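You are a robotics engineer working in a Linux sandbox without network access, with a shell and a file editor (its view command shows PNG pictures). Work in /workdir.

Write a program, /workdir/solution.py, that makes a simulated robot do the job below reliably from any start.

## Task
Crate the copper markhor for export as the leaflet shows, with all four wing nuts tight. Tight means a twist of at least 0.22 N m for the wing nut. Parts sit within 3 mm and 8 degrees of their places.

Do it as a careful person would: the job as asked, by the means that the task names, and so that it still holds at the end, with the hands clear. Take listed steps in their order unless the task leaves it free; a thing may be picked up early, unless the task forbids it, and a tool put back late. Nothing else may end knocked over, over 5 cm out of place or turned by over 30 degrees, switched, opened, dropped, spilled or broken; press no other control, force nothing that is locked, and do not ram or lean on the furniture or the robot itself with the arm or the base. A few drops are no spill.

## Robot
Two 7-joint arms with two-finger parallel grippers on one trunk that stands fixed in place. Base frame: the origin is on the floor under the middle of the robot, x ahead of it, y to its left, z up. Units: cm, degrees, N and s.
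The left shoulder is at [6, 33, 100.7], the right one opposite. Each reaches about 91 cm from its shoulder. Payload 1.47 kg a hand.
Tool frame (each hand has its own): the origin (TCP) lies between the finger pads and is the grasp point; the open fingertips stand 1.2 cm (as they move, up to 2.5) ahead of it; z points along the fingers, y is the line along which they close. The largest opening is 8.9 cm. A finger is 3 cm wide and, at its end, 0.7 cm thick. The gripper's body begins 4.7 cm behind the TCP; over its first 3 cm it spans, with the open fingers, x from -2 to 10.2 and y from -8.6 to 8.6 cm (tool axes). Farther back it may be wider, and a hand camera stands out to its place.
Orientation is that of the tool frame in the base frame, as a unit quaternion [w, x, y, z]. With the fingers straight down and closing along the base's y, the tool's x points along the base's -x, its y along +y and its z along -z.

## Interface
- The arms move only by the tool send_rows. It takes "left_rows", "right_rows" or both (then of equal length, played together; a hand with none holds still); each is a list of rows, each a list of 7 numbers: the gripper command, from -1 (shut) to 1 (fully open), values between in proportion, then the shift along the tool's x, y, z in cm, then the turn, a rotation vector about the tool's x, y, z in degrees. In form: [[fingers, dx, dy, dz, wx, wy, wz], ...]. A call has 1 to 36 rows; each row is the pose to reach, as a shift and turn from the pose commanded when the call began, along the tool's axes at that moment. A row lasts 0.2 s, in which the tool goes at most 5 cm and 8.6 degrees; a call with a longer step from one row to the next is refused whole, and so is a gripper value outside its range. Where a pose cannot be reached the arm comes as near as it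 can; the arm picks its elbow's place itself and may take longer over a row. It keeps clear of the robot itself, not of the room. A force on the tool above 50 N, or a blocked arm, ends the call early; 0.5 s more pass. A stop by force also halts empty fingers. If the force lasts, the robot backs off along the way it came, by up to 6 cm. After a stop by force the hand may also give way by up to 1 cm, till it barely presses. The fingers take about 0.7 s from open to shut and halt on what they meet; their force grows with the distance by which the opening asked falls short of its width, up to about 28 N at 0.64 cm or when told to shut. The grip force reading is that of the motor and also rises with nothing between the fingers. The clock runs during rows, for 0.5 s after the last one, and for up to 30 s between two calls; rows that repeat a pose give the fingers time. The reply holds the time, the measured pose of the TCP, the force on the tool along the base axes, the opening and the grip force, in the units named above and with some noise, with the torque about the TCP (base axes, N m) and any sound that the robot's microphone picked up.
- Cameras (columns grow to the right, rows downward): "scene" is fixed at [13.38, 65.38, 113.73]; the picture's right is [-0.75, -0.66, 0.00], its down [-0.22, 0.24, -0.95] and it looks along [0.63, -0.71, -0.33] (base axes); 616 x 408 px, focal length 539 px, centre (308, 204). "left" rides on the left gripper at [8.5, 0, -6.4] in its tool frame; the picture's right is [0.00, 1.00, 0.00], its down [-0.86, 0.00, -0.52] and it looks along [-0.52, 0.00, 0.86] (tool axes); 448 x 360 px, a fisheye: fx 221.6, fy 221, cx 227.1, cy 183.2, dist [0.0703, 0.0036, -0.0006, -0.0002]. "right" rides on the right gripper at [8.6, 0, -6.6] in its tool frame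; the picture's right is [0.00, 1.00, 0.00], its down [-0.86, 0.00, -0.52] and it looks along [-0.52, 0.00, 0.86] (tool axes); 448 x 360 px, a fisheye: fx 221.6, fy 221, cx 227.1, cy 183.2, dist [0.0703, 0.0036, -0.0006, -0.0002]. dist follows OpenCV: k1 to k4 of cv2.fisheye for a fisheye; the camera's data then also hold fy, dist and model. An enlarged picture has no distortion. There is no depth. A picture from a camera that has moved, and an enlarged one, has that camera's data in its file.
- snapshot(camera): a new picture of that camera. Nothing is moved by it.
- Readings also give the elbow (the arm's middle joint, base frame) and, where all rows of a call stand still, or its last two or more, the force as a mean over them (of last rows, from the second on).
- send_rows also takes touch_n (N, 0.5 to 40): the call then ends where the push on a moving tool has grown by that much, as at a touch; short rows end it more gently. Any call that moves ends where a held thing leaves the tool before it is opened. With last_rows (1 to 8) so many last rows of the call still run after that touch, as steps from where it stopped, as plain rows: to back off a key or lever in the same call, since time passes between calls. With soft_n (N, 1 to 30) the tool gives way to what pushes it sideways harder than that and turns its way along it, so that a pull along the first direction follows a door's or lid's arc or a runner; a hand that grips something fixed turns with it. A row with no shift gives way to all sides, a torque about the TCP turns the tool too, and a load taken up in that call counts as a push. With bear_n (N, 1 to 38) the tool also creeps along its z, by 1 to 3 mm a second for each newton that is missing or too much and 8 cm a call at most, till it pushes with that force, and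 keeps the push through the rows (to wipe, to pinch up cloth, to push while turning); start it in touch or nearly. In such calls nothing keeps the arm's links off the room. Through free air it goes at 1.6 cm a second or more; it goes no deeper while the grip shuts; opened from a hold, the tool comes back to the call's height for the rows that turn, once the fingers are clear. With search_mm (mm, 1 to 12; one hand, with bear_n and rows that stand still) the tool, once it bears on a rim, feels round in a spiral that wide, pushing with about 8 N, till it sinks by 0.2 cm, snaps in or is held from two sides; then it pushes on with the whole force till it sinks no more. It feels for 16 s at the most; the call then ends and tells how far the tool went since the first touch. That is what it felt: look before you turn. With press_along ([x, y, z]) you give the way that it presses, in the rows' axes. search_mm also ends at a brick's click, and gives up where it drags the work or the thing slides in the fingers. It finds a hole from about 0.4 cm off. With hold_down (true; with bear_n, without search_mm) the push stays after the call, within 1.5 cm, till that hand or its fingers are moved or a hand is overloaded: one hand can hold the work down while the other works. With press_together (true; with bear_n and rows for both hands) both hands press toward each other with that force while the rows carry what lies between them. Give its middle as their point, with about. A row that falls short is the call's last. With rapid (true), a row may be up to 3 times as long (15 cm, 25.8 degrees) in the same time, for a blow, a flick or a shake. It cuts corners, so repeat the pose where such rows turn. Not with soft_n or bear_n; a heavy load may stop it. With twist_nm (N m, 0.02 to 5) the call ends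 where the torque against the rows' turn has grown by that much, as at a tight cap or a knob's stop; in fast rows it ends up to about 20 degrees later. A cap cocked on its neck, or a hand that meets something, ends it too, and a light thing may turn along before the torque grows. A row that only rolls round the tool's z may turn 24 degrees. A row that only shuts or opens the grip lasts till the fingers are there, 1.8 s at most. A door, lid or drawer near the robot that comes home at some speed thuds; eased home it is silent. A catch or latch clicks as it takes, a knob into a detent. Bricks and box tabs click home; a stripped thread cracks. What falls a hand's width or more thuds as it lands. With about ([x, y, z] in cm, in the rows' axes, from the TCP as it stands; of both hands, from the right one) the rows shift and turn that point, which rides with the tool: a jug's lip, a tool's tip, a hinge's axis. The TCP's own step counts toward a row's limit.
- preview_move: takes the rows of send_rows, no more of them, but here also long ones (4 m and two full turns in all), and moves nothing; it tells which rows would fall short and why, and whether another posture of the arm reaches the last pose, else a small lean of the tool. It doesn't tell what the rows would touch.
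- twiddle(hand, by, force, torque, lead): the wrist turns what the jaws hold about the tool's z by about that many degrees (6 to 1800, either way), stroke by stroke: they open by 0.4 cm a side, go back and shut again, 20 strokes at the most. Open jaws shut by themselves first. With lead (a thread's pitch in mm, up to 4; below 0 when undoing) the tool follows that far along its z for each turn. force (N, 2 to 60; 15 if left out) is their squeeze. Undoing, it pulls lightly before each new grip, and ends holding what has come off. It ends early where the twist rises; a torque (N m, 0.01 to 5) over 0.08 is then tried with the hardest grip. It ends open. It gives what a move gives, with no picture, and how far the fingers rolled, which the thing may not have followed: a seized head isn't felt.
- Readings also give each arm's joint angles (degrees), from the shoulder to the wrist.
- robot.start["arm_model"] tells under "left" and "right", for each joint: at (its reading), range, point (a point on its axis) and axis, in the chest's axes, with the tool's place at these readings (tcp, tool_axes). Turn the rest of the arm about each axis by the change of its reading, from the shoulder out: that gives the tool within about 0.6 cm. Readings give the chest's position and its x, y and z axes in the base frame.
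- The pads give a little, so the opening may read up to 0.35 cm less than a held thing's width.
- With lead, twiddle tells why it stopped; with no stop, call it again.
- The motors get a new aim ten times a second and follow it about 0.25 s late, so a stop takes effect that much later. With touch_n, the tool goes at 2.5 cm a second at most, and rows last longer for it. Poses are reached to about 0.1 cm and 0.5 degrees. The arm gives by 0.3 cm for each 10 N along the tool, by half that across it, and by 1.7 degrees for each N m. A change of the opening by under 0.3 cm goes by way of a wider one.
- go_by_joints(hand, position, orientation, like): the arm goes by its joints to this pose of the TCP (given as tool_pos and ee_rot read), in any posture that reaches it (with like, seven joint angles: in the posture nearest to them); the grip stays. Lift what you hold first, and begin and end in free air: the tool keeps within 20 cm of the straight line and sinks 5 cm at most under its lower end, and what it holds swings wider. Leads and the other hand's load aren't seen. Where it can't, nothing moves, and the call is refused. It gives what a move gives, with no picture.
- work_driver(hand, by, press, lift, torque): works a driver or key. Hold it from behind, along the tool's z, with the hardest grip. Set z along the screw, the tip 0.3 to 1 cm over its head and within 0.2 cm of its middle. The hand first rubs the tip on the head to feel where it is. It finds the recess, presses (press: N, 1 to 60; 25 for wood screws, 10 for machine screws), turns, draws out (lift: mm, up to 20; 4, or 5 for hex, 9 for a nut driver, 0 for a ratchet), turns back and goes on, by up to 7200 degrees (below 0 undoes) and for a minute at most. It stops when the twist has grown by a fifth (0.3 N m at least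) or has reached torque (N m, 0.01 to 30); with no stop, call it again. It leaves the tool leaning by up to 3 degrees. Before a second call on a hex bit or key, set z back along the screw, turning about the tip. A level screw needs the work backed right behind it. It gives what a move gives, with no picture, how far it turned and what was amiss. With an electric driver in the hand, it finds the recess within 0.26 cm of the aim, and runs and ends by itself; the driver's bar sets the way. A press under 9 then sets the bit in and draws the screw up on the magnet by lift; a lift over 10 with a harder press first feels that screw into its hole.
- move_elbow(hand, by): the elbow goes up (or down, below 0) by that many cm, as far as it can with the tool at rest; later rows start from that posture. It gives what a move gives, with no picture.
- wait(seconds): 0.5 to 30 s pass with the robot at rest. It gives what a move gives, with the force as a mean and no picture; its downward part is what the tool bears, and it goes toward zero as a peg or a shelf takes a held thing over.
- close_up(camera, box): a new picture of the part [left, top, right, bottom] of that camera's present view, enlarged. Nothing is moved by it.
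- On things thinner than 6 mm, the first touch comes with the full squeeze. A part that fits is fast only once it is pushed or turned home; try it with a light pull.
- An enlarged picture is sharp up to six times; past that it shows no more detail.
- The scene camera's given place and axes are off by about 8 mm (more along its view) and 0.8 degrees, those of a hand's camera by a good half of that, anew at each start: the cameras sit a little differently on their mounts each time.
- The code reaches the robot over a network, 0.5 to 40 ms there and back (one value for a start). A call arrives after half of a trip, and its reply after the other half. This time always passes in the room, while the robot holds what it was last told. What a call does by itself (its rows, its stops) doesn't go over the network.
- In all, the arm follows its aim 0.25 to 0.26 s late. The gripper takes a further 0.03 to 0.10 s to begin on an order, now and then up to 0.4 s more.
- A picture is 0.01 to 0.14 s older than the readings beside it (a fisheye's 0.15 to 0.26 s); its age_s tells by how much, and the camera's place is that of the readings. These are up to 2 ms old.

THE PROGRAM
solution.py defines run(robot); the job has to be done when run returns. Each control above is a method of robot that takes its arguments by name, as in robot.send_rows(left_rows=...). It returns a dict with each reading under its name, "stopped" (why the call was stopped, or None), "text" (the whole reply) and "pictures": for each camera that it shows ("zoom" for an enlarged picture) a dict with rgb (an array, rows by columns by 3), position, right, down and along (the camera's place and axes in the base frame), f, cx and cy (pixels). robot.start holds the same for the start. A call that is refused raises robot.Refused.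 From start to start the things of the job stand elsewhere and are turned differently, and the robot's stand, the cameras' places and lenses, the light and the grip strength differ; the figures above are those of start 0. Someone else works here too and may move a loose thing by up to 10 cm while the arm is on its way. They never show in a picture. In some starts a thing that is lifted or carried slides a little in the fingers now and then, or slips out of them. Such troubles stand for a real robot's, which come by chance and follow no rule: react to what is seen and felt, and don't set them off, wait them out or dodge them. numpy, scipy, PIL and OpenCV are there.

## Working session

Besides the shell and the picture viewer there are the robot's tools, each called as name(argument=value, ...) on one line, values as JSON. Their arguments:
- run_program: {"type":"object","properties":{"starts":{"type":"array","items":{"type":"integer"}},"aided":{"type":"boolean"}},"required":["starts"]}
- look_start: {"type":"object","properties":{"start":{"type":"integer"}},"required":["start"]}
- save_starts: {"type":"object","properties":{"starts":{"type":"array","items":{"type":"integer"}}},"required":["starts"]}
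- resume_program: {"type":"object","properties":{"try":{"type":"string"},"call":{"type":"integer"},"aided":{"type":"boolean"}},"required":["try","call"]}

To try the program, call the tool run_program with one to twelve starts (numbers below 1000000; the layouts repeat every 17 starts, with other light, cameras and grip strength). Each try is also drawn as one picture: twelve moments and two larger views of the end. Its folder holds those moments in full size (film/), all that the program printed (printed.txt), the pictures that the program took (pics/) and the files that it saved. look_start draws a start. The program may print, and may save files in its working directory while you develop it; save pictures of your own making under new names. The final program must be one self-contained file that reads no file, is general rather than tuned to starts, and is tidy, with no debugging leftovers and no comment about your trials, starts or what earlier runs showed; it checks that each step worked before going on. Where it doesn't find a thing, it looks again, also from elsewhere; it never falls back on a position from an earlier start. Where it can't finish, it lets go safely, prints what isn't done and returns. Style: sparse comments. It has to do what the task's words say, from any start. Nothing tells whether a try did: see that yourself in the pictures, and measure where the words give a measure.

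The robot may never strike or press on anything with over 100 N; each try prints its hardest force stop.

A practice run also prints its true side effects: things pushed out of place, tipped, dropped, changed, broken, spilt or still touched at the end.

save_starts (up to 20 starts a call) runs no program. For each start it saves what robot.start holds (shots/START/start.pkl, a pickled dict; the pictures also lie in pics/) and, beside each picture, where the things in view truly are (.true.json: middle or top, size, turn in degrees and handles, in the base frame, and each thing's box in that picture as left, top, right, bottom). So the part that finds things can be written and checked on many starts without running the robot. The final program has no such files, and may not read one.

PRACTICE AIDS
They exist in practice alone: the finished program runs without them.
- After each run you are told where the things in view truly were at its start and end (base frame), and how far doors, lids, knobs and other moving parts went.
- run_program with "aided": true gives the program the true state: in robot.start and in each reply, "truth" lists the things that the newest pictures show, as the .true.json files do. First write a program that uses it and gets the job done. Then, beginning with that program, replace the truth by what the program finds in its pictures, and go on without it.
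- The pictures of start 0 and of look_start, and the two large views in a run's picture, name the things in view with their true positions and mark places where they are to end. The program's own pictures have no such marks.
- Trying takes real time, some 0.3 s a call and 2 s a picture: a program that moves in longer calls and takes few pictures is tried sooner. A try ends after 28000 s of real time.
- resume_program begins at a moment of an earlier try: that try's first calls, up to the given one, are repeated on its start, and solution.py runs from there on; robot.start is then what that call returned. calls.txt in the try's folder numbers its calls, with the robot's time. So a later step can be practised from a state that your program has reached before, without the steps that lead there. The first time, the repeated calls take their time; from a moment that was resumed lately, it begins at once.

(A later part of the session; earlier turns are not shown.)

View /workdir/runs/039_start208/film.png

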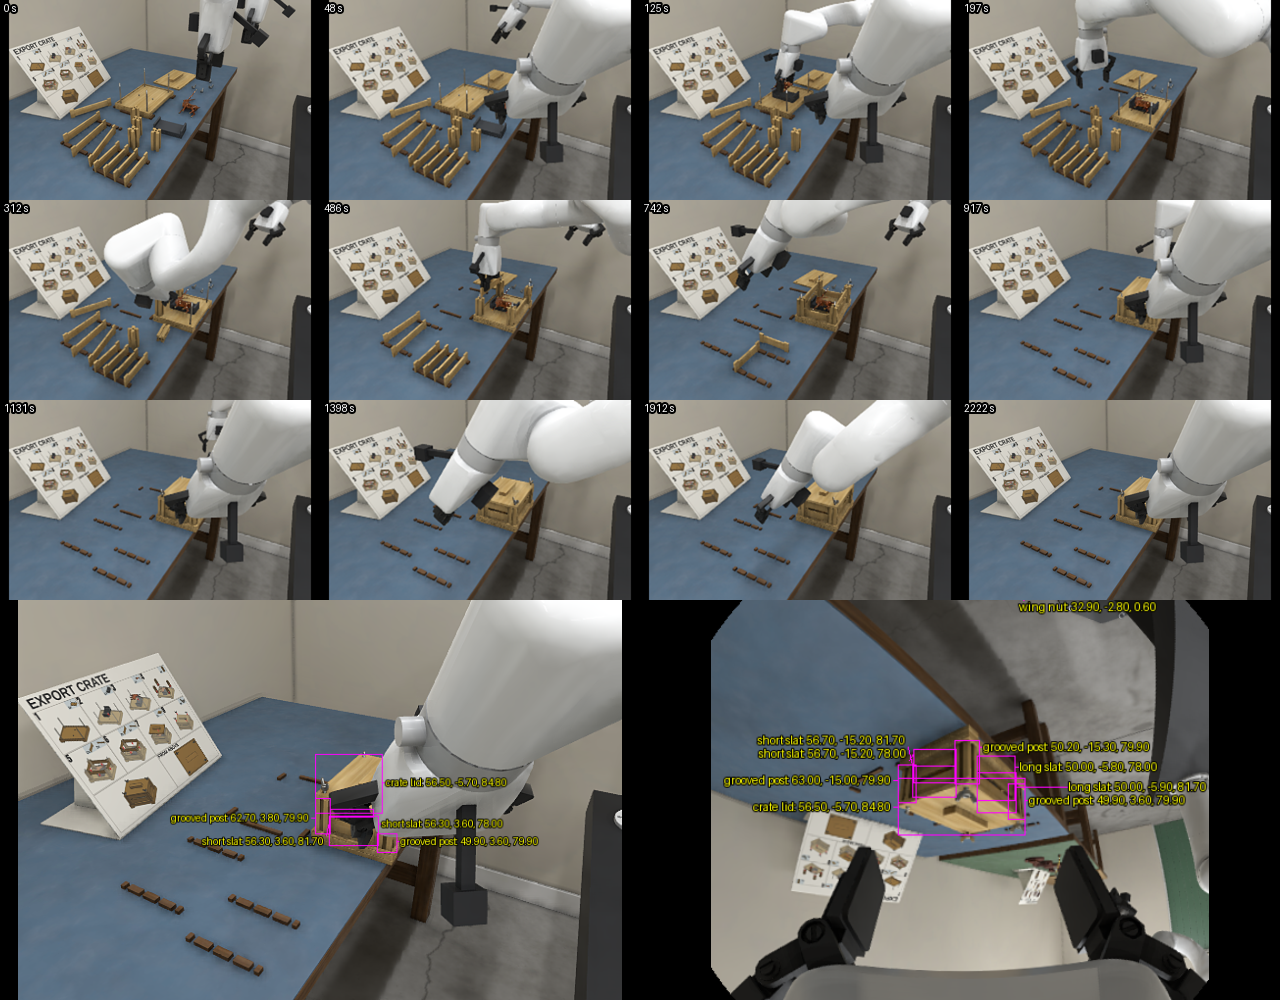

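```bash
cd /workdir; ls; wc -l src/*; cat final.sh; cat build.sh
```

```text
__pycache__
build.sh
dev0.py
dv.py
ed.py
final.sh
final_v1.py
lint.py
m_base.py
m_cal.py
m_carve.py
m_limbs.py
m_mark.py
m_parts.py
mkres.py
mont.py
nuts.py
off.py
pics
rep.sh
runs
seq.py
shots
solution.py
src
src_026
src_034
src_038
start0
t_far.py
t_find.py
t_heap.py
t_lid.py
t_lid2.py
t_lie.py
t_nut.py
t_reach.py
t_z.py
tmp
tx.py
unused.py
vis0.py
   208 src/a_geom.py
   120 src/b_parts.py
   188 src/c_vision.py
    82 src/d_find.py
   250 src/e_arm.py
   327 src/f_bench.py
   366 src/g_hands.py
   352 src/h_job.py
     8 src/i_run.py
    29 src/x_drop.py
    26 src/x_nut.py
    12 src/x_res.py
    16 src/x_survey.py
    86 src/z_dev.py
  2070 total
#!/bin/bash
cd /workdir
cat src/[a-i]_*.py | grep -v '#D$' > solution.py
python3 lint.py
awk 'length>120{print "LONG " FNR ": " length}' solution.py
wc -l solution.py
#!/bin/bash
# dev build: ./build.sh 'python body of run'
cd /workdir
cat src/[a-h]_*.py src/z_dev.py > solution.py
echo "def run(robot):" >> solution.py
echo "$1" | sed 's/^/    /' >> solution.py
python3 lint.py
```

```bash
cd /workdir; cat src/h_job.py
```

```text
# ---------------------------------------------------------------- the job

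LEAFLET = [("foam", flat(0, 0, FLOOR)), ("markhor", flat(0, -0.58, 5.6)),
           *[("post", flat(*corner, FLOOR)) for corner in CORNERS[::-1]],
           *[step for z in (FLOOR, FLOOR + TIER) for step in
             [("long slat", flat(side * ROD_X, 0, z, 90)) for side in SIGNS] +
             [("short slat", flat(0, side * ROD_Y, z)) for side in SIGNS]],
           ("lid", flat(0, 0, LID_SEAT, 90)),
           *[("wing nut", flat(*CORNERS[k], LID_TOP + 0.35)) for k in (0, 3, 1, 2)]]
WORKPLACE = flat(-18.2)
SEARCH_AREAS = (-12, 22), (6, 27), (-10, 0), (-12, -24), (4, -28), (-8, 38), (-8, -40), (8, 5)
TIGHT = 0.38


class Job(Handler):
    def __init__(self, robot):
        super().__init__(robot)
        self.wanted, self.tight, self.jolted = None, 0, False

    def look_round(self):
        self.find_pallet()
        self.crate = self.home = self.calibrate(self.right)
        self.table = self.crate[2, 3]
        middle = self.crate[:2, 3]
        self.survey(self.right, ("foam", "markhor"), middle + (-15, 0), (14, 24))
        self.survey(self.right, ("lid", "wing nut"), middle + (-3, -28), (24, 22))
        self.left.offset = (self.crate - self.calibrate(self.left))[:3, 3]
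        self.survey(self.left, ("post", "long slat", "short slat"), middle + (-3, 27), (26, 22))
        self.spots = [thing.middle[:2] for thing in self.loose if "slat" not in thing.kind]

    def stock(self, kind):
        """The loose parts of the kind, those that have strayed first; searches the table if there is none."""
        areas = list(SEARCH_AREAS)
        side = self.rig.arms[HANDLING[kind].side].sign
        while not any(thing.kind == kind for thing in self.loose):
            if not areas:
                raise Impasse(f"a {kind} was not found")
            dx, dy = areas.pop(0)
            self.hunt(self.home[:3, 3] + (dx, side * dy, 0))
        things = [thing for thing in self.loose if thing.kind == kind]
        return sorted(things, key=lambda thing: (not thing.strayed, apart(thing.pose, self.crate)))

    def fetch(self, kind, place):
        """Takes a part in hand in such a way that it can go to the place; gives the plan."""
        handling = HANDLING[kind]
        usual, rise = self.rig.arms[handling.side], handling.entry - place[2, 3] + 1
        for _ in range(5):
            goals = [self.crate @ place @ turn for turn in SHAPES[kind].turns if tilt_of(turn) < 1]
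            things = self.stock(kind)
            for thing in things:
                self.wanted = thing
                grips = [grip for grip in handling.grips if grip.skew is None or thing.upright]
                plan = self.choose([usual, self.other(usual)], thing, grips, goals, rise)
                if plan:
                    if kind in ON_TOP:
                        self.look_at_crate(plan.arm)
                        self.watch(plan.arm)
                    self.pick(plan)
                elif "slat" in kind:
                    plan = self.hand_over(thing, goals, rise)
                if plan:
                    return plan
                if self.stand_up(thing):
                    break
            else:
                self.wanted = things[0]
                self.pull(things[0])
        raise Trouble(f"there is no way to grip the {kind}")

    def look_again(self, thing, place):
        """Whether a look from above, by one hand or else the other, shows the thing in its place."""
        for arm in self.right, self.left:
            seen_at = inverse(self.crate) @ thing.pose
            self.look_at_crate(arm)
            thing.pose = self.crate @ seen_at
            views = self.both_views(arm, thing, close=False)
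            if self.sight(thing, views, (0.5, 0.5, 0.4, 5, 5, 8), least=0.8) and self.sits(thing, place):
                return True
        return False

    def install(self, kind, place):
        thing = next((t for t in self.stock(kind) if self.sits(t, place)), None)
        if not thing:
            arm, thing, _, _, goal = self.fetch(kind, place)
            x, y, z = place[:3, 3]
            yaw = yaw_of(place) + round(wrap(yaw_of(goal) - yaw_of(self.crate @ place)) / 90) * 90
            if kind == "wing nut":
                z, yaw = ROD_TOP - 0.6, arm.bearing(goal[:3, 3]) + 110 - yaw_of(self.crate)
            self.seat(arm, flat(x, y, z, yaw))
            self.release(arm, max(HANDLING[kind].entry - z + 0.8, 3))
            thing.pose = self.crate @ flat(x, y, z, yaw)
            seen = self.sight(thing, self.both_views(arm, thing, kind in ON_TOP), (0.3, 0.3, 0.5, 3, 3, 3))
            if not (seen and self.sits(thing, place) or self.look_again(thing, place)):
                raise Trouble(f"the {kind} does not sit in its place")
        self.loose.remove(thing)
        self.built.append(thing)
        thing.place, self.wanted, self.tight = place, None, 0

    def take_back(self, thing):
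        """Counts a part as loose again."""
        self.built.remove(thing)
        self.loose.append(thing)
        thing.pose, thing.strayed, self.wanted = self.crate @ thing.place, True, thing

    def review_markhor(self):
        """Sees whether the markhor, after a jolt, still lies in its place."""
        for markhor in self.fitted("markhor"):
            self.take_back(markhor)
            if not self.look_again(markhor, markhor.place):
                raise Trouble("the markhor has shifted")
            self.install("markhor", markhor.place)
        self.jolted = False

    def move_both(self, shift, count, **options):
        t = np.arange(1, count + 1) / count
        rows = {f"{arm.side}_rows": [[arm.grip, *(np.array(shift) @ arm.pose[:3, :3] * s).tolist(), 0, 0, 0]
                                     for s in t * t * (3 - 2 * t)] for arm in (self.left, self.right)}
        if self.rig.call("send_rows", **rows, **options):
            raise Trouble("the pallet met something")

    def draw_near(self):
        """Lifts the pallet by two rods and sets it down within easy reach."""
        height = LID_SEAT + 0.35 if self.fitted("post") else 6.5
        grips = {self.left: Grip((-ROD_X, ROD_Y, height), 0.6, azimuth=-10),
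                 self.right: Grip((ROD_X, -ROD_Y, height + 0.5), 0.6, 22, azimuth=14)}
        goals = {}
        for arm, grip in grips.items():
            self.look_at_crate(arm)
            goals[arm] = self.crate @ grip.hold
        for arm in self.right, self.left:
            self.fly(arm, goals[arm], 3)
            arm.settle(goals[arm], within=0.08)
        self.left.grip = self.right.grip = -1
        self.move_both((0, 0, 0), 1)
        note("rods", self.left.width, self.right.width)  #D
        if any(abs(arm.width - 0.6) > 0.2 for arm in grips):
            raise Trouble("the pallet's rods were not gripped")
        pallet, shift = Thing("pallet", self.crate), (self.home @ WORKPLACE - self.crate)[:3, 3] * (1, 1, 0)
        for arm in grips:
            arm.held, arm.hold = pallet, inverse(self.crate) @ arm.pose
        try:
            self.move_both((0, 0, 1.3), 5)
            if abs(self.left.read("contact_force")[2] - self.right.read("contact_force")[2]) > 4.5:
                self.move_both((0, 0, -1.1), 5)
                raise Trouble("the pallet slid in the fingers")
            self.move_both(shift, 18, touch_n=9)
            self.move_both((0, 0, -1.3), 8)
        finally:
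            self.crate = self.level(self.left.load)
        for arm in grips:
            arm.grip, arm.held = -0.3, None
        self.move_both((0, 0, 0), 1)
        self.move_both((0, 0, 7), 5)
        self.look_at_crate(self.right)
        self.jolted = True

    def sight_nut(self, arm, nut):
        """Measures a nut on its rod, whichever way its wings point."""
        self.rig.rest()
        start = self.crate @ nut.place
        view = arm.camera.take(apply(start, 1.3 * nut.shape.corners))
        fits = [fit(nut.shape, start @ flat(0, 0, z, yaw), [view], (0.08, 0.08, 0.4, 0, 0, 10), 0.4)
                for z in (-0.3, 0.3) for yaw in range(0, 180, 20)]
        T, shares = max(fits, key=lambda one: one[1].mean())
        note("nut", shares, inverse(start) @ T)  #D
        show(view, nut.kind, T)  #D
        if shares.mean() < 0.55:
            self.take_back(nut)
            raise Trouble("a wing nut is not on its rod")
        return T

    def hold_crate(self, arm):
        """Presses on the lid's end, so that the crate does not turn with a nut."""
        spot = apply(self.crate, (0, 8.3 * arm.sign, LID_TOP + 1.5))
        tool = moved(pointing(yaw_of(self.crate), 0, -30 * arm.sign), spot) @ pose((0, 0, -fingertip(0)))
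        if apart(arm.pose, tool) > 4:
            self.fly(arm, tool, 0)
            arm.push(lifted(tool, -2), 3)
            arm.send([[arm.grip] + [0] * 6] * 6, bear_n=8, hold_down=True, press_along=(-arm.pose[2, :3]).tolist())
            note("holding", arm.pose[:3, 3] - tool[:3, 3], arm.read("contact_force"))  #D

    def nip(self, arm):
        """Turns the nut in steps while the wrist can; gives the twist, or None if the nut runs freely."""
        self.hold_crate(self.other(arm))
        twist, idle = 0, 0
        while twist < TIGHT and arm.roll(arm.pose) > -75:
            arm.spin(np.interp(twist, (0.09, 0.13, 0.22, TIGHT - 0.04), (4, 10, 9, 3)), 4)
            twist = arm.read("wrist_torque")[2]
            if twist > TIGHT - 0.02:
                twist = arm.twist()
            note("step", arm.roll(arm.pose), twist, arm.width)  #D
            idle = idle + 1 if twist < 0.09 else 0
            if idle > 8:
                return None
        return twist

    def screw_down(self, arm, axis, fresh):
        """Turns the nut under the open hand till it is tight; gives how far it was turned."""
        turned, twist = 0, None if fresh else 0
        for stroke in range(28):
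            starting = fresh and stroke < 2
            goal = moved(pointing(yaw_of(arm.pose)), axis + (0, 0, 0.25 * starting))
            if apart(arm.pose, goal) > 0.08:
                arm.go(goal, 1.5, still=1)
            arm.jaws(0)
            if not 1.2 < arm.width < 2.2:
                raise Trouble("the wing nut was not gripped by its hub")
            roll = arm.roll(arm.pose)
            step, press = (15, {"bear_n": 1.5}) if starting else (21, {})
            while (twist or 0) < TIGHT and arm.roll(arm.pose) > -60:
                if twist is not None or arm.spin(arm.roll(arm.pose) + 70, step, twist_nm=0.17, **press):
                    twist = self.nip(arm)
                note("stroke", arm.pose[:3, 3] - axis, arm.roll(arm.pose), arm.width, arm.read("contact_force"))  #D
            turned += roll - arm.roll(arm.pose)
            arm.jaws(4.4)
            if (twist or 0) >= TIGHT:
                return turned
            arm.spin(-180, 23)
        raise Trouble("the wing nut does not get tight")

    def tighten(self, nut):
        """Runs the nut down and tightens it, and counts the nuts in a row that were about tight already."""
        arm = self.left if nut.place[1, 3] > 0 else self.right
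        self.look_at_crate(arm)
        top = apply(self.crate @ nut.place, (0, 0, 7))
        self.fly(arm, moved(pointing(arm.bearing(top) + 45), top), 4.4)
        T = self.sight_nut(arm, nut)
        fresh = T[2, 3] > self.crate[2, 3] + LID_TOP + 0.48
        yaw = yaw_of(arm.pose) + wrap(yaw_of(T) - yaw_of(arm.pose), 180)
        on_lid = moved(pointing(yaw), (*T[:2, 3], self.crate[2, 3] + LID_TOP + fingertip(4.4)))
        arm.travel(lifted(on_lid, 2.5))
        left = arm.push(lifted(on_lid, -0.6), 3) - 0.6
        note("lid felt", left)  #D
        if left > 0.6:
            raise Trouble("the fingers met something at the wing nut")
        turned = self.screw_down(arm, on_lid[:3, 3] + (0, 0, left + 0.6), fresh)
        self.tight = self.tight + 1 if turned < 100 and not fresh else 0
        for hand in arm, self.other(arm):
            hand.travel(lifted(hand.pose, 4), 2)
        self.built.append(self.built.pop(self.built.index(nut)))

    def put_back(self):
        """Carries the crate by its handle back between the cleats."""
        arm = self.right
        self.look_at_crate(arm)
        grips = [Grip((0, 0, LID_SEAT + 1.1 + 1.5 * sine(tilt)), 2.72, tilt, azimuth=90, lean=lean)
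                 for tilt in range(10, 41, 5) for lean in (0, 4, -4)]
        grip = next((g for g in grips if all(arm.can_take(T @ g.hold, 5) for T in (self.home, self.crate))), grips[-3])
        goal = self.crate @ grip.hold
        self.fly(arm, goal @ pose((0, 0, -3)), 4.3)
        arm.settle(goal @ pose((0, 0, -3)), within=0.1)
        arm.push(goal, 5)
        arm.jaws(0)
        if abs(arm.width - grip.width) > 0.4:
            raise Trouble("the crate's handle was not gripped")
        arm.held, arm.hold = Thing("pallet", self.crate), inverse(self.crate) @ arm.pose
        try:
            arm.travel(lifted(arm.pose, 1.8), 1)
            arm.travel(lifted(self.home @ arm.hold, 1.8), 2)
        finally:
            self.crate = self.level(arm.load)
        self.rig.rest()
        self.crate = arm.load
        arm.hold = inverse(self.fit_crate(arm, (0.5, 0.5, 0.5, 1, 1, 2))) @ arm.pose
        self.crate = self.home
        for x, y in sorted(itertools.product((0, -0.25, 0.25), repeat=2), key=norm):
            goal = self.home @ flat(x, y) @ arm.hold
            arm.settle(lifted(goal, 1.2), inverse(arm.hold)[:3, 3], 0.08)
            left = arm.push(lifted(goal, -0.5), 12) - 0.5
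            note("set", arm.pose[:3, 3] - goal[:3, 3], arm.read("contact_force"))  #D
            if left < 0.3:
                break
        arm.jaws(4.3)
        arm.travel(arm.pose @ pose((0, 0, -4)), 1.5)
        self.look_at_crate(arm)
        note("home", inverse(self.home) @ self.crate)  #D
        if not self.stands_at(self.home, 1):
            raise Trouble("the crate does not stand between its cleats")

    def stands_at(self, goal, within):
        return (SHAPES["pallet"].misfit(self.crate, goal) < (within, within, 0.4, 20)).all()

    def to_fit(self):
        return [(kind, place) for kind, place in LEAFLET if all(thing.place is not place for thing in self.built)]

    def advance(self):
        """Does the first thing that is not done yet; tells whether there was one."""
        steps = self.to_fit()
        walling = self.fitted("markhor") and not self.fitted("lid")
        littered = any(thing.strayed and apart(thing.pose, self.crate) < 20 for thing in self.loose)
        if self.jolted and not littered and len(self.built) <= 8:
            self.review_markhor()
        elif walling and not (littered and self.fitted("post")) and not self.stands_at(self.home @ WORKPLACE, 3):
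            self.draw_near()
        elif steps:
            self.install(*steps[0])
        elif self.tight < 4:
            self.tighten(self.fitted("wing nut")[0])
        elif not self.stands_at(self.home, 1):
            self.put_back()
        else:
            return False
        return True

    def recover(self):
        """Frees both hands, then looks where the crate and the parts are now."""
        for arm in self.left, self.right:
            self.let_go(arm)
        lost, self.wanted, self.jolted = self.wanted, None, True
        self.look_at_crate(self.nearer_arm(self.crate[:3, 3]))
        if lost in self.loose:
            self.loose.remove(lost)
            self.hunt(lost.middle, [lost])

    def work(self):
        self.look_round()
        setbacks, upset = Counter(), False
        for _ in range(90):
            try:
                if upset:
                    self.recover()
                if not self.advance():
                    return
                upset = False
                save_state(self)  #D
            except Trouble as trouble:
                print(f"Setback: {trouble}.")
                note("TROUBLE", trouble)  #D
                upset = True
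                setbacks[len(self.built)] += 1
                if setbacks[len(self.built)] > 7:
                    raise
        raise Impasse("there were too many setbacks")

    def stand_clear(self):
        for arm in self.left, self.right:
            try:
                if self.table:
                    self.let_go(arm)
                self.park(arm)
            except Trouble:
                arm.jaws(OPEN)

    def not_done(self):
        steps = [f"fitting the {kind}" for kind in dict(self.to_fit())]
        if self.tight < 4:
            steps.append("tightening the wing nuts")
        if self.home is not None and not self.stands_at(self.home, 1):
            steps.append("putting the crate back")
        return ", ".join(steps)
```

```bash
cd /workdir; cat src/g_hands.py
```

```text
# ---------------------------------------------------------------- handling things

class Grip:
    """The tool's pose in a thing's axes. With a skew, the thing turns into the jaws as they shut."""

    def __init__(self, point, width, tilt=0, cost=0, spread=1.2, azimuth=0, lean=0, skew=None):
        self.width, self.opening, self.cost, self.skew = width, min(width + spread, OPEN), cost, skew
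        self.hold = moved(pointing(azimuth, tilt, lean), point) @ pose((0, 0, -fingertip(width)))
        self.aim = self.hold if skew is None else skew @ self.hold

    def slid(self, hold):
        """The nearest hold that the flat pads allow."""
        off = inverse(self.hold) @ hold
        return self.hold @ pose(off[:3, 3] * (1, 0, 1), turn_of(off) * (0, 1, 0))


def slat_grips(half):
    return [Grip((x, 0, 1.7), 0.59, 0, (half - x) / 30 + abs(lean) / 50 + less / 4, 1.4 + abs(lean) / 40 - less,
                 skew=pose((0, 0, 2.4), (lean, 0, 0)) @ pose((0, 0, -2.4)) if lean else None)
            for x in np.arange(half - 3.2, 0, -0.5) for lean in range(-48, 49, 4) for less in (0, 0.7)]


def edge_grips(half, sign):
    """Grips across the width of a slat that lies flat or aslant, which leave room for the other hand."""
    return [Grip((x, -sign * (0.24 - 1.5 * sine(abs(tilt)) + 1.3 * sine(abs(roll))), TIER / 2), 2.66, 0,
                 abs(x) / 30 + abs(tilt) / 40 + abs(roll) / 60, azimuth=tilt, lean=roll - 90 * sign)
            for x in np.arange(half - 7, 3 - half, -1) for tilt in (0, -12, 12) for roll in range(-20, 21, 10)]


def wing_grips(tilts):
    """Grips across the wing tips of a nut that lies on its side."""
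    return [Grip(apply(pose((0, 0, 1.1), (tilt - 90, 0, 0)), (0, 0.62 - (tilt - 90) / 150, 0.9)), 3.3, tilt,
                 azimuth=90, skew=flat(yaw=roll)) for tilt in tilts for roll in range(-20, 21, 5)]


# For each kind: the usual hand, grips, the height from which it has to fit closely, how it may
# lie in the hand, the force that seats it, and how far it may end off (x, y, height, angle).
Handling = namedtuple("Handling", "side grips entry slack force limits")
HANDLING = {
    "foam": Handling("right", [Grip((x, 0, 0.4 + 1.5 * sine(tilt)), 5.6, tilt, abs(x - 0.4) / 20 + tilt / 200, 1.0)
                               for x in np.arange(-3.5, 4, 0.5) for tilt in (10, 16, 22, 28)],
                     FLOOR + 1, (0.5, 0.1, 0.5, 0.5, 5, 0.5), 4, (0.3, 0.3, 0.4, 7)),
    "markhor": Handling("right", [Grip((-1.95, 4.37, -0.96 + 1.5 * sine(tilt)), 6.5, tilt, abs(tilt - 16) / 100, 1.3,
                                       azimuth) for tilt in (10, 16, 22) for azimuth in (0, 180)],
                        6.6, (0.5, 0.5, 0.5, 8, 8, 8), 2.5, (0.3, 0.3, 0.7, 7)),
    "post": Handling("left", [Grip((0, 0, 5.2), 2.58, tilt, tilt / 200) for tilt in (0, 8, 15, 22, 30)],
                     ROD_TOP, (0.3, 0.1, 0.3, 1, 3, 1), 5, (0.6, 0.6, 0.6, 7)),
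    "long slat": Handling("left", slat_grips(8.6), LID_SEAT, (0.5, 0.1, 0.5, 2, 5, 0.7), 5, (1.5, 0.5, 0.6, 7)),
    "short slat": Handling("left", slat_grips(5.6), LID_SEAT, (0.5, 0.1, 0.5, 2, 5, 0.7), 5, (1.5, 0.5, 0.6, 7)),
    "lid": Handling("right", [Grip((3, 0, 1.1 + 1.5 * sine(abs(tilt)) + 2 * sine(abs(lean))), 2.72, tilt,
                                   abs(tilt) / 150 + abs(lean) / 40, 1.6, lean=lean)
                              for tilt in range(-30, 31, 10) for lean in range(-8, 9, 4)],
                    ROD_TOP, (0.3, 0.1, 0.3, 2, 4, 1), 5, (0.6, 0.6, 0.5, 7)),
    "wing nut": Handling("right", [Grip((0, 0, 0.35), 1.41)], ROD_TOP, NUT_SLACK, 4, (0.6, 0.6, 0.7, 180)),
}

# Grips with which a fallen or distant part is stood on a free spot, and its lean when it is let go.
RIGHTING = {
    "post": [([Grip((np.sign(tilt) * (1.1 - 1.5 * sine(90 - tilt)), 0, 4.5), 2.58, tilt, abs(tilt - 50) / 400)
               for tilt in (-45, -35, 50, 60)], (0, 0, 0))],
    "wing nut": [(wing_grips([90]), (-28, 0, 0)),
                 (wing_grips([106, 114, 122]), (-88, 0, 0)),
                 ([Grip((1.5 * sine(90 - tilt) - 0.5, 0, 0.12 + 1.5 * sine(tilt)), 1.41, tilt,
                        (tilt + abs(yaw)) / 200, 1.2 + abs(yaw) / 25, skew=flat(yaw=yaw))
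                   for tilt in (0, 15, 30) for yaw in range(-50, 51, 25)], (0, 0, 0)),
                 ([Grip(apply(flat(yaw=90 + yaw), (1.5 * sine(90 - tilt) - 0.9, 0, 0.12 + 1.5 * sine(tilt))),
                        3.4 * sine(90 - yaw), tilt, (tilt + abs(yaw)) / 200, azimuth=90 + yaw)
                   for tilt in (20, 32) for yaw in range(-24, 25, 12)], (0, 0, 0))],
}

# A slat's way into the grooves: shift toward the hand, shift sideways, heights of the far and the near end.
SWEEP = [(0.12, -0.25, 0.35, 1.25), (0.12, -0.25, 0.05, 0.95), (0.12, 0.25, -0.55, 0.35),
         (0, 0.15, -0.8, 0.1), (0, -0.15, -1.25, -0.35), (0, 0, -1.6, -1.6)]

ON_TOP = "lid", "wing nut"
Plan = namedtuple("Plan", "arm thing turn grip goal")


class Handler(Bench):
    def __init__(self, robot):
        super().__init__(robot)
        self.spots, self.misses = [], []

    def obstacles(self, but=None):
        """Balls (x, y, z, radius) along the edges of all things, and inside the loose ones."""
        parts = [(t.pose, t.shape.hull) for t in (Thing("bench", self.home), *self.things(but))]
        parts += [(t.pose, t.shape.core) for t in self.loose if t is not but]
        return np.concatenate([np.c_[apply(T, balls[:, :3]), balls[:, 3]] for T, balls in parts])

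    def room(self, tool, width, balls):
        """The gap between the hand and the obstacles, at this pose and on its way there."""
        boxes = hand_boxes(width)
        gap = apply(tool, corners_of(boxes))[:, 2].min() - self.table + 0.1
        for T in *(lifted(tool, rise) for rise in (0, 1.5, 3, 5)), tool @ pose((0, 0, -4)):
            points = apply(inverse(T), balls[:, :3])
            near = ((points > (-7, -9, -25)) & (points < (12, 9, 4.5))).all(1)
            if near.any() and gap > -0.3:
                gap = min(gap, -(depth_in(points[near], boxes) + balls[near, 3]).max())
        return gap

    def roomiest(self, arm, poses, hold, width, rise, balls):
        """The index of the pose at which the hand has most room, and that room; grips that failed count against it."""
        merits = [-9]
        for tool in (T @ hold for T in poses):
            cost = abs(arm.roll(tool)) / 3000 + 0.4 * sum(apart(tool, miss) < 1 for miss in self.misses)
            merits.append(min(self.room(tool, width, balls), 0.7) - cost if arm.can_take(tool, rise) else -9)
        return np.argmax(merits) - 1, max(merits)

    def choose(self, arms, thing, grips, goals, rise=2):
        """The best way for the first arm that can to take the thing to one of the goals."""
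        best, plan, balls = -np.inf, None, self.obstacles(thing)
        starts = [thing.pose @ turn for turn in thing.shape.turns]
        for arm, grip in itertools.product(arms, sorted(grips, key=lambda grip: grip.cost)):
            if plan and (plan.arm is not arm or 0.7 - grip.cost <= best):
                break
            i, room = self.roomiest(arm, starts, grip.aim, grip.opening, 3, balls)
            if room > -0.15 and room - grip.cost > best:
                j, end_room = self.roomiest(arm, goals, grip.hold, grip.width + 0.9, rise, balls)
                room = min(room, end_room + 0.2)
                if room > -0.15 and room - grip.cost > best:
                    best, plan = room - grip.cost, Plan(arm, thing, thing.shape.turns[i], grip, goals[j])
        plan and note("choose", thing.kind, plan.arm.side, plan.grip.aim, plan.goal, best + plan.grip.cost)  #D
        return plan

    def free_places(self, thing, rest):
        """Poses at which the thing has room on the table, on spots where other parts stood at first."""
        balls = np.concatenate([apply(t.pose, np.r_[t.shape.hull[:, :3], t.shape.inner])
                                for t in (Thing("bench", self.home), *self.things(thing))])
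        tree = cKDTree(balls[:, :2])
        places = [flat(*spot, self.table, yaw) @ rest for spot in self.spots for yaw in range(0, 360, 30)]
        return [T for T in places if tree.query(apply(T, thing.shape.hull[:, :3])[:, :2])[0].min() > 2.5]

    def grasp(self, plan):
        arm, thing, turn, grip, _ = plan
        thing.pose = thing.pose @ turn
        self.park(self.other(arm))
        self.fly(arm, arm.reachable(thing.pose @ grip.aim @ pose((0, 0, -6))), grip.opening)
        self.check(arm, thing)
        goal = thing.pose @ grip.aim
        before = goal @ pose((0, 0, -3))
        arm.travel(before)
        arm.settle(before, within=0.1)
        if arm.push(goal, 5) < 0.45:
            arm.jaws(0)
        note("gripped", thing.kind, arm.width, inverse(goal) @ arm.pose, arm.read("contact_force"))  #D
        if arm.grip > -1 or abs(arm.width - grip.width) > 0.15 + 0.1 * grip.width:
            self.misses.append(goal)
            arm.jaws(grip.opening)
            arm.go(before, 1.5)
            raise Trouble(f"the {thing.kind} was not gripped")
        arm.held, arm.clasp, arm.hold = thing, grip, grip.slid(grip.hold @ inverse(goal) @ arm.pose)

    def pick(self, plan):
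        self.grasp(plan)
        plan.arm.travel(plan.arm.reachable(lifted(plan.arm.pose, 2.2)), 1.5)

    def carry(self, arm, goal):
        """Takes the held thing to the goal, no higher than it has to go."""
        thing, end = arm.held, goal @ arm.hold
        if norm((arm.pose - end)[:2, 3]) < 1 and norm(turn_of(inverse(end) @ arm.pose)) < 10:
            return arm.travel(end)
        load = np.r_[apply(inverse(arm.hold), thing.shape.hull[:, :3]), corners_of(hand_boxes(arm.width))]
        balls, way, needs = self.obstacles(thing), [], []
        tree = cKDTree(balls[:, :2])
        for s in np.linspace(0, 1, 41):
            T = arm.between(arm.pose, end, s, max(s - 0.25, 0) / 0.75)
            T[2, 3] = self.table + 2.2 - (apply(T, load)[:, 2].min() - T[2, 3])
            T[0, 3] += max(self.home[0, 3] + TABLE_DEPTH[0] + 9 - T[0, 3], 0) * sine(180 * s) ** 0.5 * (s < 1)
            for _ in range(2):
                T = arm.reachable(T)
                points = apply(T, load)
                pairs = tree.sparse_distance_matrix(cKDTree(points[:, :2]), 2.5, output_type="ndarray")
                T = lifted(T, np.max(balls[pairs["i"], 2:].sum(1) + 1.3 - points[pairs["j"], 2], initial=0))
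            way.append(T)
            needs.append(T[2, 3])
        needs = maximum_filter1d([max(needs[0], arm.pose[2, 3]), *needs[1:-1], max(needs[-1], end[2, 3])], 3)
        heights = np.minimum(np.maximum.accumulate(needs), np.maximum.accumulate(needs[::-1])[::-1])
        way = [arm.reachable(lifted(T, z - T[2, 3])) for T, z in zip(way, heights)]
        if way[0][2, 3] > arm.pose[2, 3] + 0.3:
            arm.travel(way[0], 3)
        arm.follow(way, 3)
        arm.arrived(way[-1])
        if apart(arm.pose, end) > 0.3:
            arm.travel(end, 3)

    def release(self, arm, rise=3):
        if arm.held:
            arm.held.pose = arm.load
        arm.jaws(arm.width + 1)
        arm.travel(arm.reachable(lifted(arm.pose, rise)), 2)

    def set_down(self, arm, goal):
        thing = arm.held
        self.carry(arm, lifted(goal, 1.2))
        arm.push(lifted(goal @ arm.hold, -0.3), 3)
        self.release(arm)
        thing.pose, thing.strayed = goal, True

    def let_go(self, arm):
        """Puts down what the hand holds, on a free spot if it can, and rises."""
        if arm.held in self.loose:
            places = self.free_places(arm.held, standing(arm.held.kind))
            index, room = self.roomiest(arm, places, arm.hold, arm.width + 1, 2, self.obstacles(arm.held))
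            if room > -0.15:
                self.set_down(arm, places[index])
        if arm.held:
            arm.push(lifted(arm.pose, self.table + 2.5 - arm.pose[2, 3]), 4)
        if arm.grip == -1 and arm.width > 0.15:
            self.release(arm)
        self.rise(arm)

    def hand_over(self, slat, goals, rise):
        """Takes a slat that lies flat by its edges and passes it to the other hand; gives that hand's plan."""
        half = slat.shape.bounds[1, 0]
        grip = Grip((half - 3.2, 0, 1.7), 0.59, spread=2)
        nearer = self.nearer_arm(slat.middle)
        for giver in nearer, self.other(nearer):
            taker = self.other(giver)
            meeting = pose(self.crate[:3, 3] + (2, 21 * giver.sign, 13), (45 * giver.sign, 0, 0))
            first = self.choose([giver], slat, edge_grips(half, giver.sign), [meeting], 0)
            index, room = self.roomiest(taker, goals, grip.hold, grip.width + 0.9, rise, self.obstacles(slat))
            if first and room > -0.35:
                second = Plan(taker, slat, np.eye(4), grip, goals[index])
                self.pick(first)
                self.carry(giver, meeting)
                slat.pose = giver.load
                self.fly(taker, slat.pose @ grip.hold @ pose((0, 0, -14)))
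                self.grasp(second)
                giver.jaws(giver.width + 1.5)
                giver.travel(giver.pose @ pose((0, 0, -7)), 2)
                self.park(giver)
                return second

    def stand_up(self, thing):
        """Moves a part that cannot be used as it lies to a free spot, upright; tells whether there was a way."""
        nearer = self.nearer_arm(thing.middle)
        for grips, lean in RIGHTING.get(thing.kind, []):
            rest = thing.shape.resting(lean)
            plan = self.choose([nearer, self.other(nearer)], thing, grips, self.free_places(thing, rest))
            if plan:
                self.pick(plan)
                self.set_down(plan.arm, plan.goal)
                thing.pose = plan.goal @ inverse(rest)
                if any(lean):
                    self.loose.remove(thing)
                    self.examine(plan.arm, thing)
                return True
        return False

    def hook(self, arm, thing, point, way):
        """A pose with the shut fingers behind this point of the thing, and a free stroke along the way."""
        catch = Thing("handle", thing.pose) if thing.kind == "lid" else thing
        line = point - np.arange(1, 18, 0.3)[:, None] * unit(way)
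        bottom = max(apply(catch.pose, catch.shape.body)[:, 2].min(), self.table) + 0.12
        everything, others = self.obstacles(), self.obstacles(thing)
        slants = (0, 0), (15, 0), (30, 0), (10, 25), (10, -25), (45, 0), (10, 42), (10, -42), (54, 0)
        for gap, slant, yaw in itertools.product((2.2, 3.5, 5), slants, (0, 30, -30, 60, -60, 90, -90)):
            tool = moved(pointing(yaw, *slant), line[np.argmax(catch.gap(line) > gap)]) @ pose((0, 0, -fingertip(0)))
            tool = lifted(tool, bottom - apply(tool, corners_of(gripper_boxes(0)))[:, 2].min())
            stroke = way + (gap - 1.2) * unit(way)
            if (arm.can_take(tool, 4) and all(apart(tool, miss) > 1 for miss in self.misses)
                    and self.room(tool, 0, everything) > 0.1
                    and all(self.room(moved(tool, step), 0, others) > 0.1 for step in along((0, 0, 0), stroke, 1))):
                return tool, stroke

    def shoves(self, arm, thing):
        """Where to push a part, which way, and where it would end; those that bring it near and free come first."""
        tree, haven = cKDTree(self.obstacles(thing)[:, :2]), self.home[:3, 3] + (-14, 27 * arm.sign, 0)
        hull, length = thing.shape.hull[:, :3], thing.pose[:3, 0] * thing.shape.bounds[1, 0]
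        farthest, shoves = max(norm(thing.middle - arm.shoulder), 78), []
        for yaw, end in itertools.product(range(0, 360, 20), (0, -0.7, 0.7) if "slat" in thing.kind else (0,)):
            way = apply(flat(yaw=yaw), (5, 0, 0))
            turn = np.degrees(np.cross(length, way)[2] / norm(length) ** 2) * end * 1.15
            shift, centred = way * (1 - 0.8 * abs(end)), moved(thing.pose, -thing.middle)
            path = [flat(*(thing.middle + s * shift), s * turn) @ centred for s in (0.3, 0.6, 1)]
            gaps = [tree.query(apply(T, hull)[:, :2])[0].min() for T in path]
            if norm(apply(path[-1], thing.shape.middle) - arm.shoulder) < farthest and (not end or abs(turn) > 22):
                drawback = norm(apply(path[-1], hull) - haven).min() / 2 - np.minimum(gaps, 4).sum()
                shoves.append((drawback, thing.middle + end * length, way, path[-1]))
        return [shove[1:] for shove in sorted(shoves, key=lambda shove: shove[0])]

    def pull(self, thing):
        """Draws a part to where it is nearer and has more room."""
        arm = self.nearer_arm(thing.middle)
        for point, way, result in self.shoves(arm, thing)[:16]:
            if hook := self.hook(arm, thing, point, way):
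                tool, stroke = hook
                self.park(self.other(arm))
                self.fly(arm, lifted(tool, 2), 0)
                arm.push(tool, 3)
                arm.go(moved(arm.pose, stroke), 0.4, touch_n=8)
                note("pulled", way, tool, arm.pose[:3, 3] - tool[:3, 3], arm.read("contact_force"))  #D
                arm.travel(moved(arm.pose, (0, 0, 1) - unit(way)), 1)
                self.misses.append(tool)
                thing.pose = result
                self.loose.remove(thing)
                return self.hunt(thing.middle, [thing])
        raise Trouble(f"the {thing.kind} is out of reach")

    def measure_held(self, arm, close, rod=None):
        """Measures the crate, and how the tool now sits on the thing that it holds."""
        thing, arm.hold = arm.held, arm.clasp.slid(arm.hold)
        thing.pose = arm.load
        views = self.both_views(arm, thing, close)
        if rod is not None:
            self.find_rod(views[0], self.crate @ rod, thing)
        pitched = [arm.pose @ pose(turn=(0, sign * pitch, 0)) @ inverse(arm.hold)
                   for pitch in (5, 10, 16, 24) for sign in SIGNS]
        if not self.sight(thing, views, HANDLING[thing.kind].slack, pitched):
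            raise Trouble(f"the {thing.kind} is not seen in the hand")
        arm.hold = inverse(thing.pose) @ arm.pose

    def sits(self, thing, place):
        off = thing.shape.misfit(thing.pose, self.crate @ place)
        norm(off[:2]) < 3 and note("  off", thing.kind, off)  #D
        return (off < HANDLING[thing.kind].limits).all()

    def thread(self, arm, mouth, side):
        """Dips a slat's far end and sweeps each end in turn over its groove; tells whether both went in."""
        slat = arm.held
        half = slat.shape.bounds[1, 0]
        way = [mouth @ pose((u, side * v, (far + near) / 2), (0, np.degrees((far - near) / 2 / half), 0)) @ arm.hold
               for u, v, far, near in SWEEP]
        arm.settle(way[0], apply(inverse(arm.hold), (-half, 0, 0)), 0.08)
        arm.follow(way[1:], 0.25, touch_n=6)
        note("swept", inverse(mouth) @ arm.load, arm.read("contact_force"))  #D
        self.measure_held(arm, close=True)
        ends = apply(inverse(mouth) @ slat.pose, [(-half, 0, 0), (half, 0, 0)])
        note("ends", ends)  #D
        return (ends[:, 2] < -0.3).all() and (abs(ends[:, 1]) < 0.6).all()

    def lower(self, arm, goal, force, search):
        """Lowers the held thing to the goal, feeling for the hole where it is told to; tells whether it got there."""
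        below = lifted(goal @ arm.hold, -0.5)
        for _ in range(3):
            arm.push(below, force)
            left = (arm.pose - below)[2, 3] - 0.5
            note("down", inverse(goal) @ arm.load, arm.read("contact_force"))  #D
            if left < 0.25 or not search or not arm.feel_in(3, 3):
                break
        return left < 0.25 or not search and left < 0.6 and arm.push(below, 2 * force) < 0.85

    def seat(self, arm, place):
        """Brings the held thing into its place."""
        thing = arm.held
        kind, handling = thing.kind, HANDLING[thing.kind]
        drop = handling.entry - place[2, 3]
        for side in 1, -1, 1, -1, 1:
            self.carry(arm, lifted(self.crate @ place, drop + 0.8))
            self.measure_held(arm, kind in ON_TOP, flat(*place[:2, 3]) if kind == "wing nut" else None)
            goal = self.crate @ place
            if "slat" in kind:
                entered = self.thread(arm, lifted(goal, drop), side)
                down = entered and self.lower(arm, flat(*thing.pose[:2, 3], goal[2, 3], yaw_of(thing.pose)), 5, False)
            else:
                arm.settle(lifted(goal @ arm.hold, drop + 0.4), inverse(arm.hold)[:3, 3])
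                down = self.lower(arm, goal, handling.force, search=handling.entry == ROD_TOP)
            if down and kind in ON_TOP:
                self.measure_held(arm, close=True)
                down = self.sits(thing, place)
            if down:
                return
            arm.travel(lifted(arm.pose, goal[2, 3] + drop + 0.8 - arm.load[2, 3]), 1.5)
        raise Trouble(f"the {kind} does not go into its place")
```

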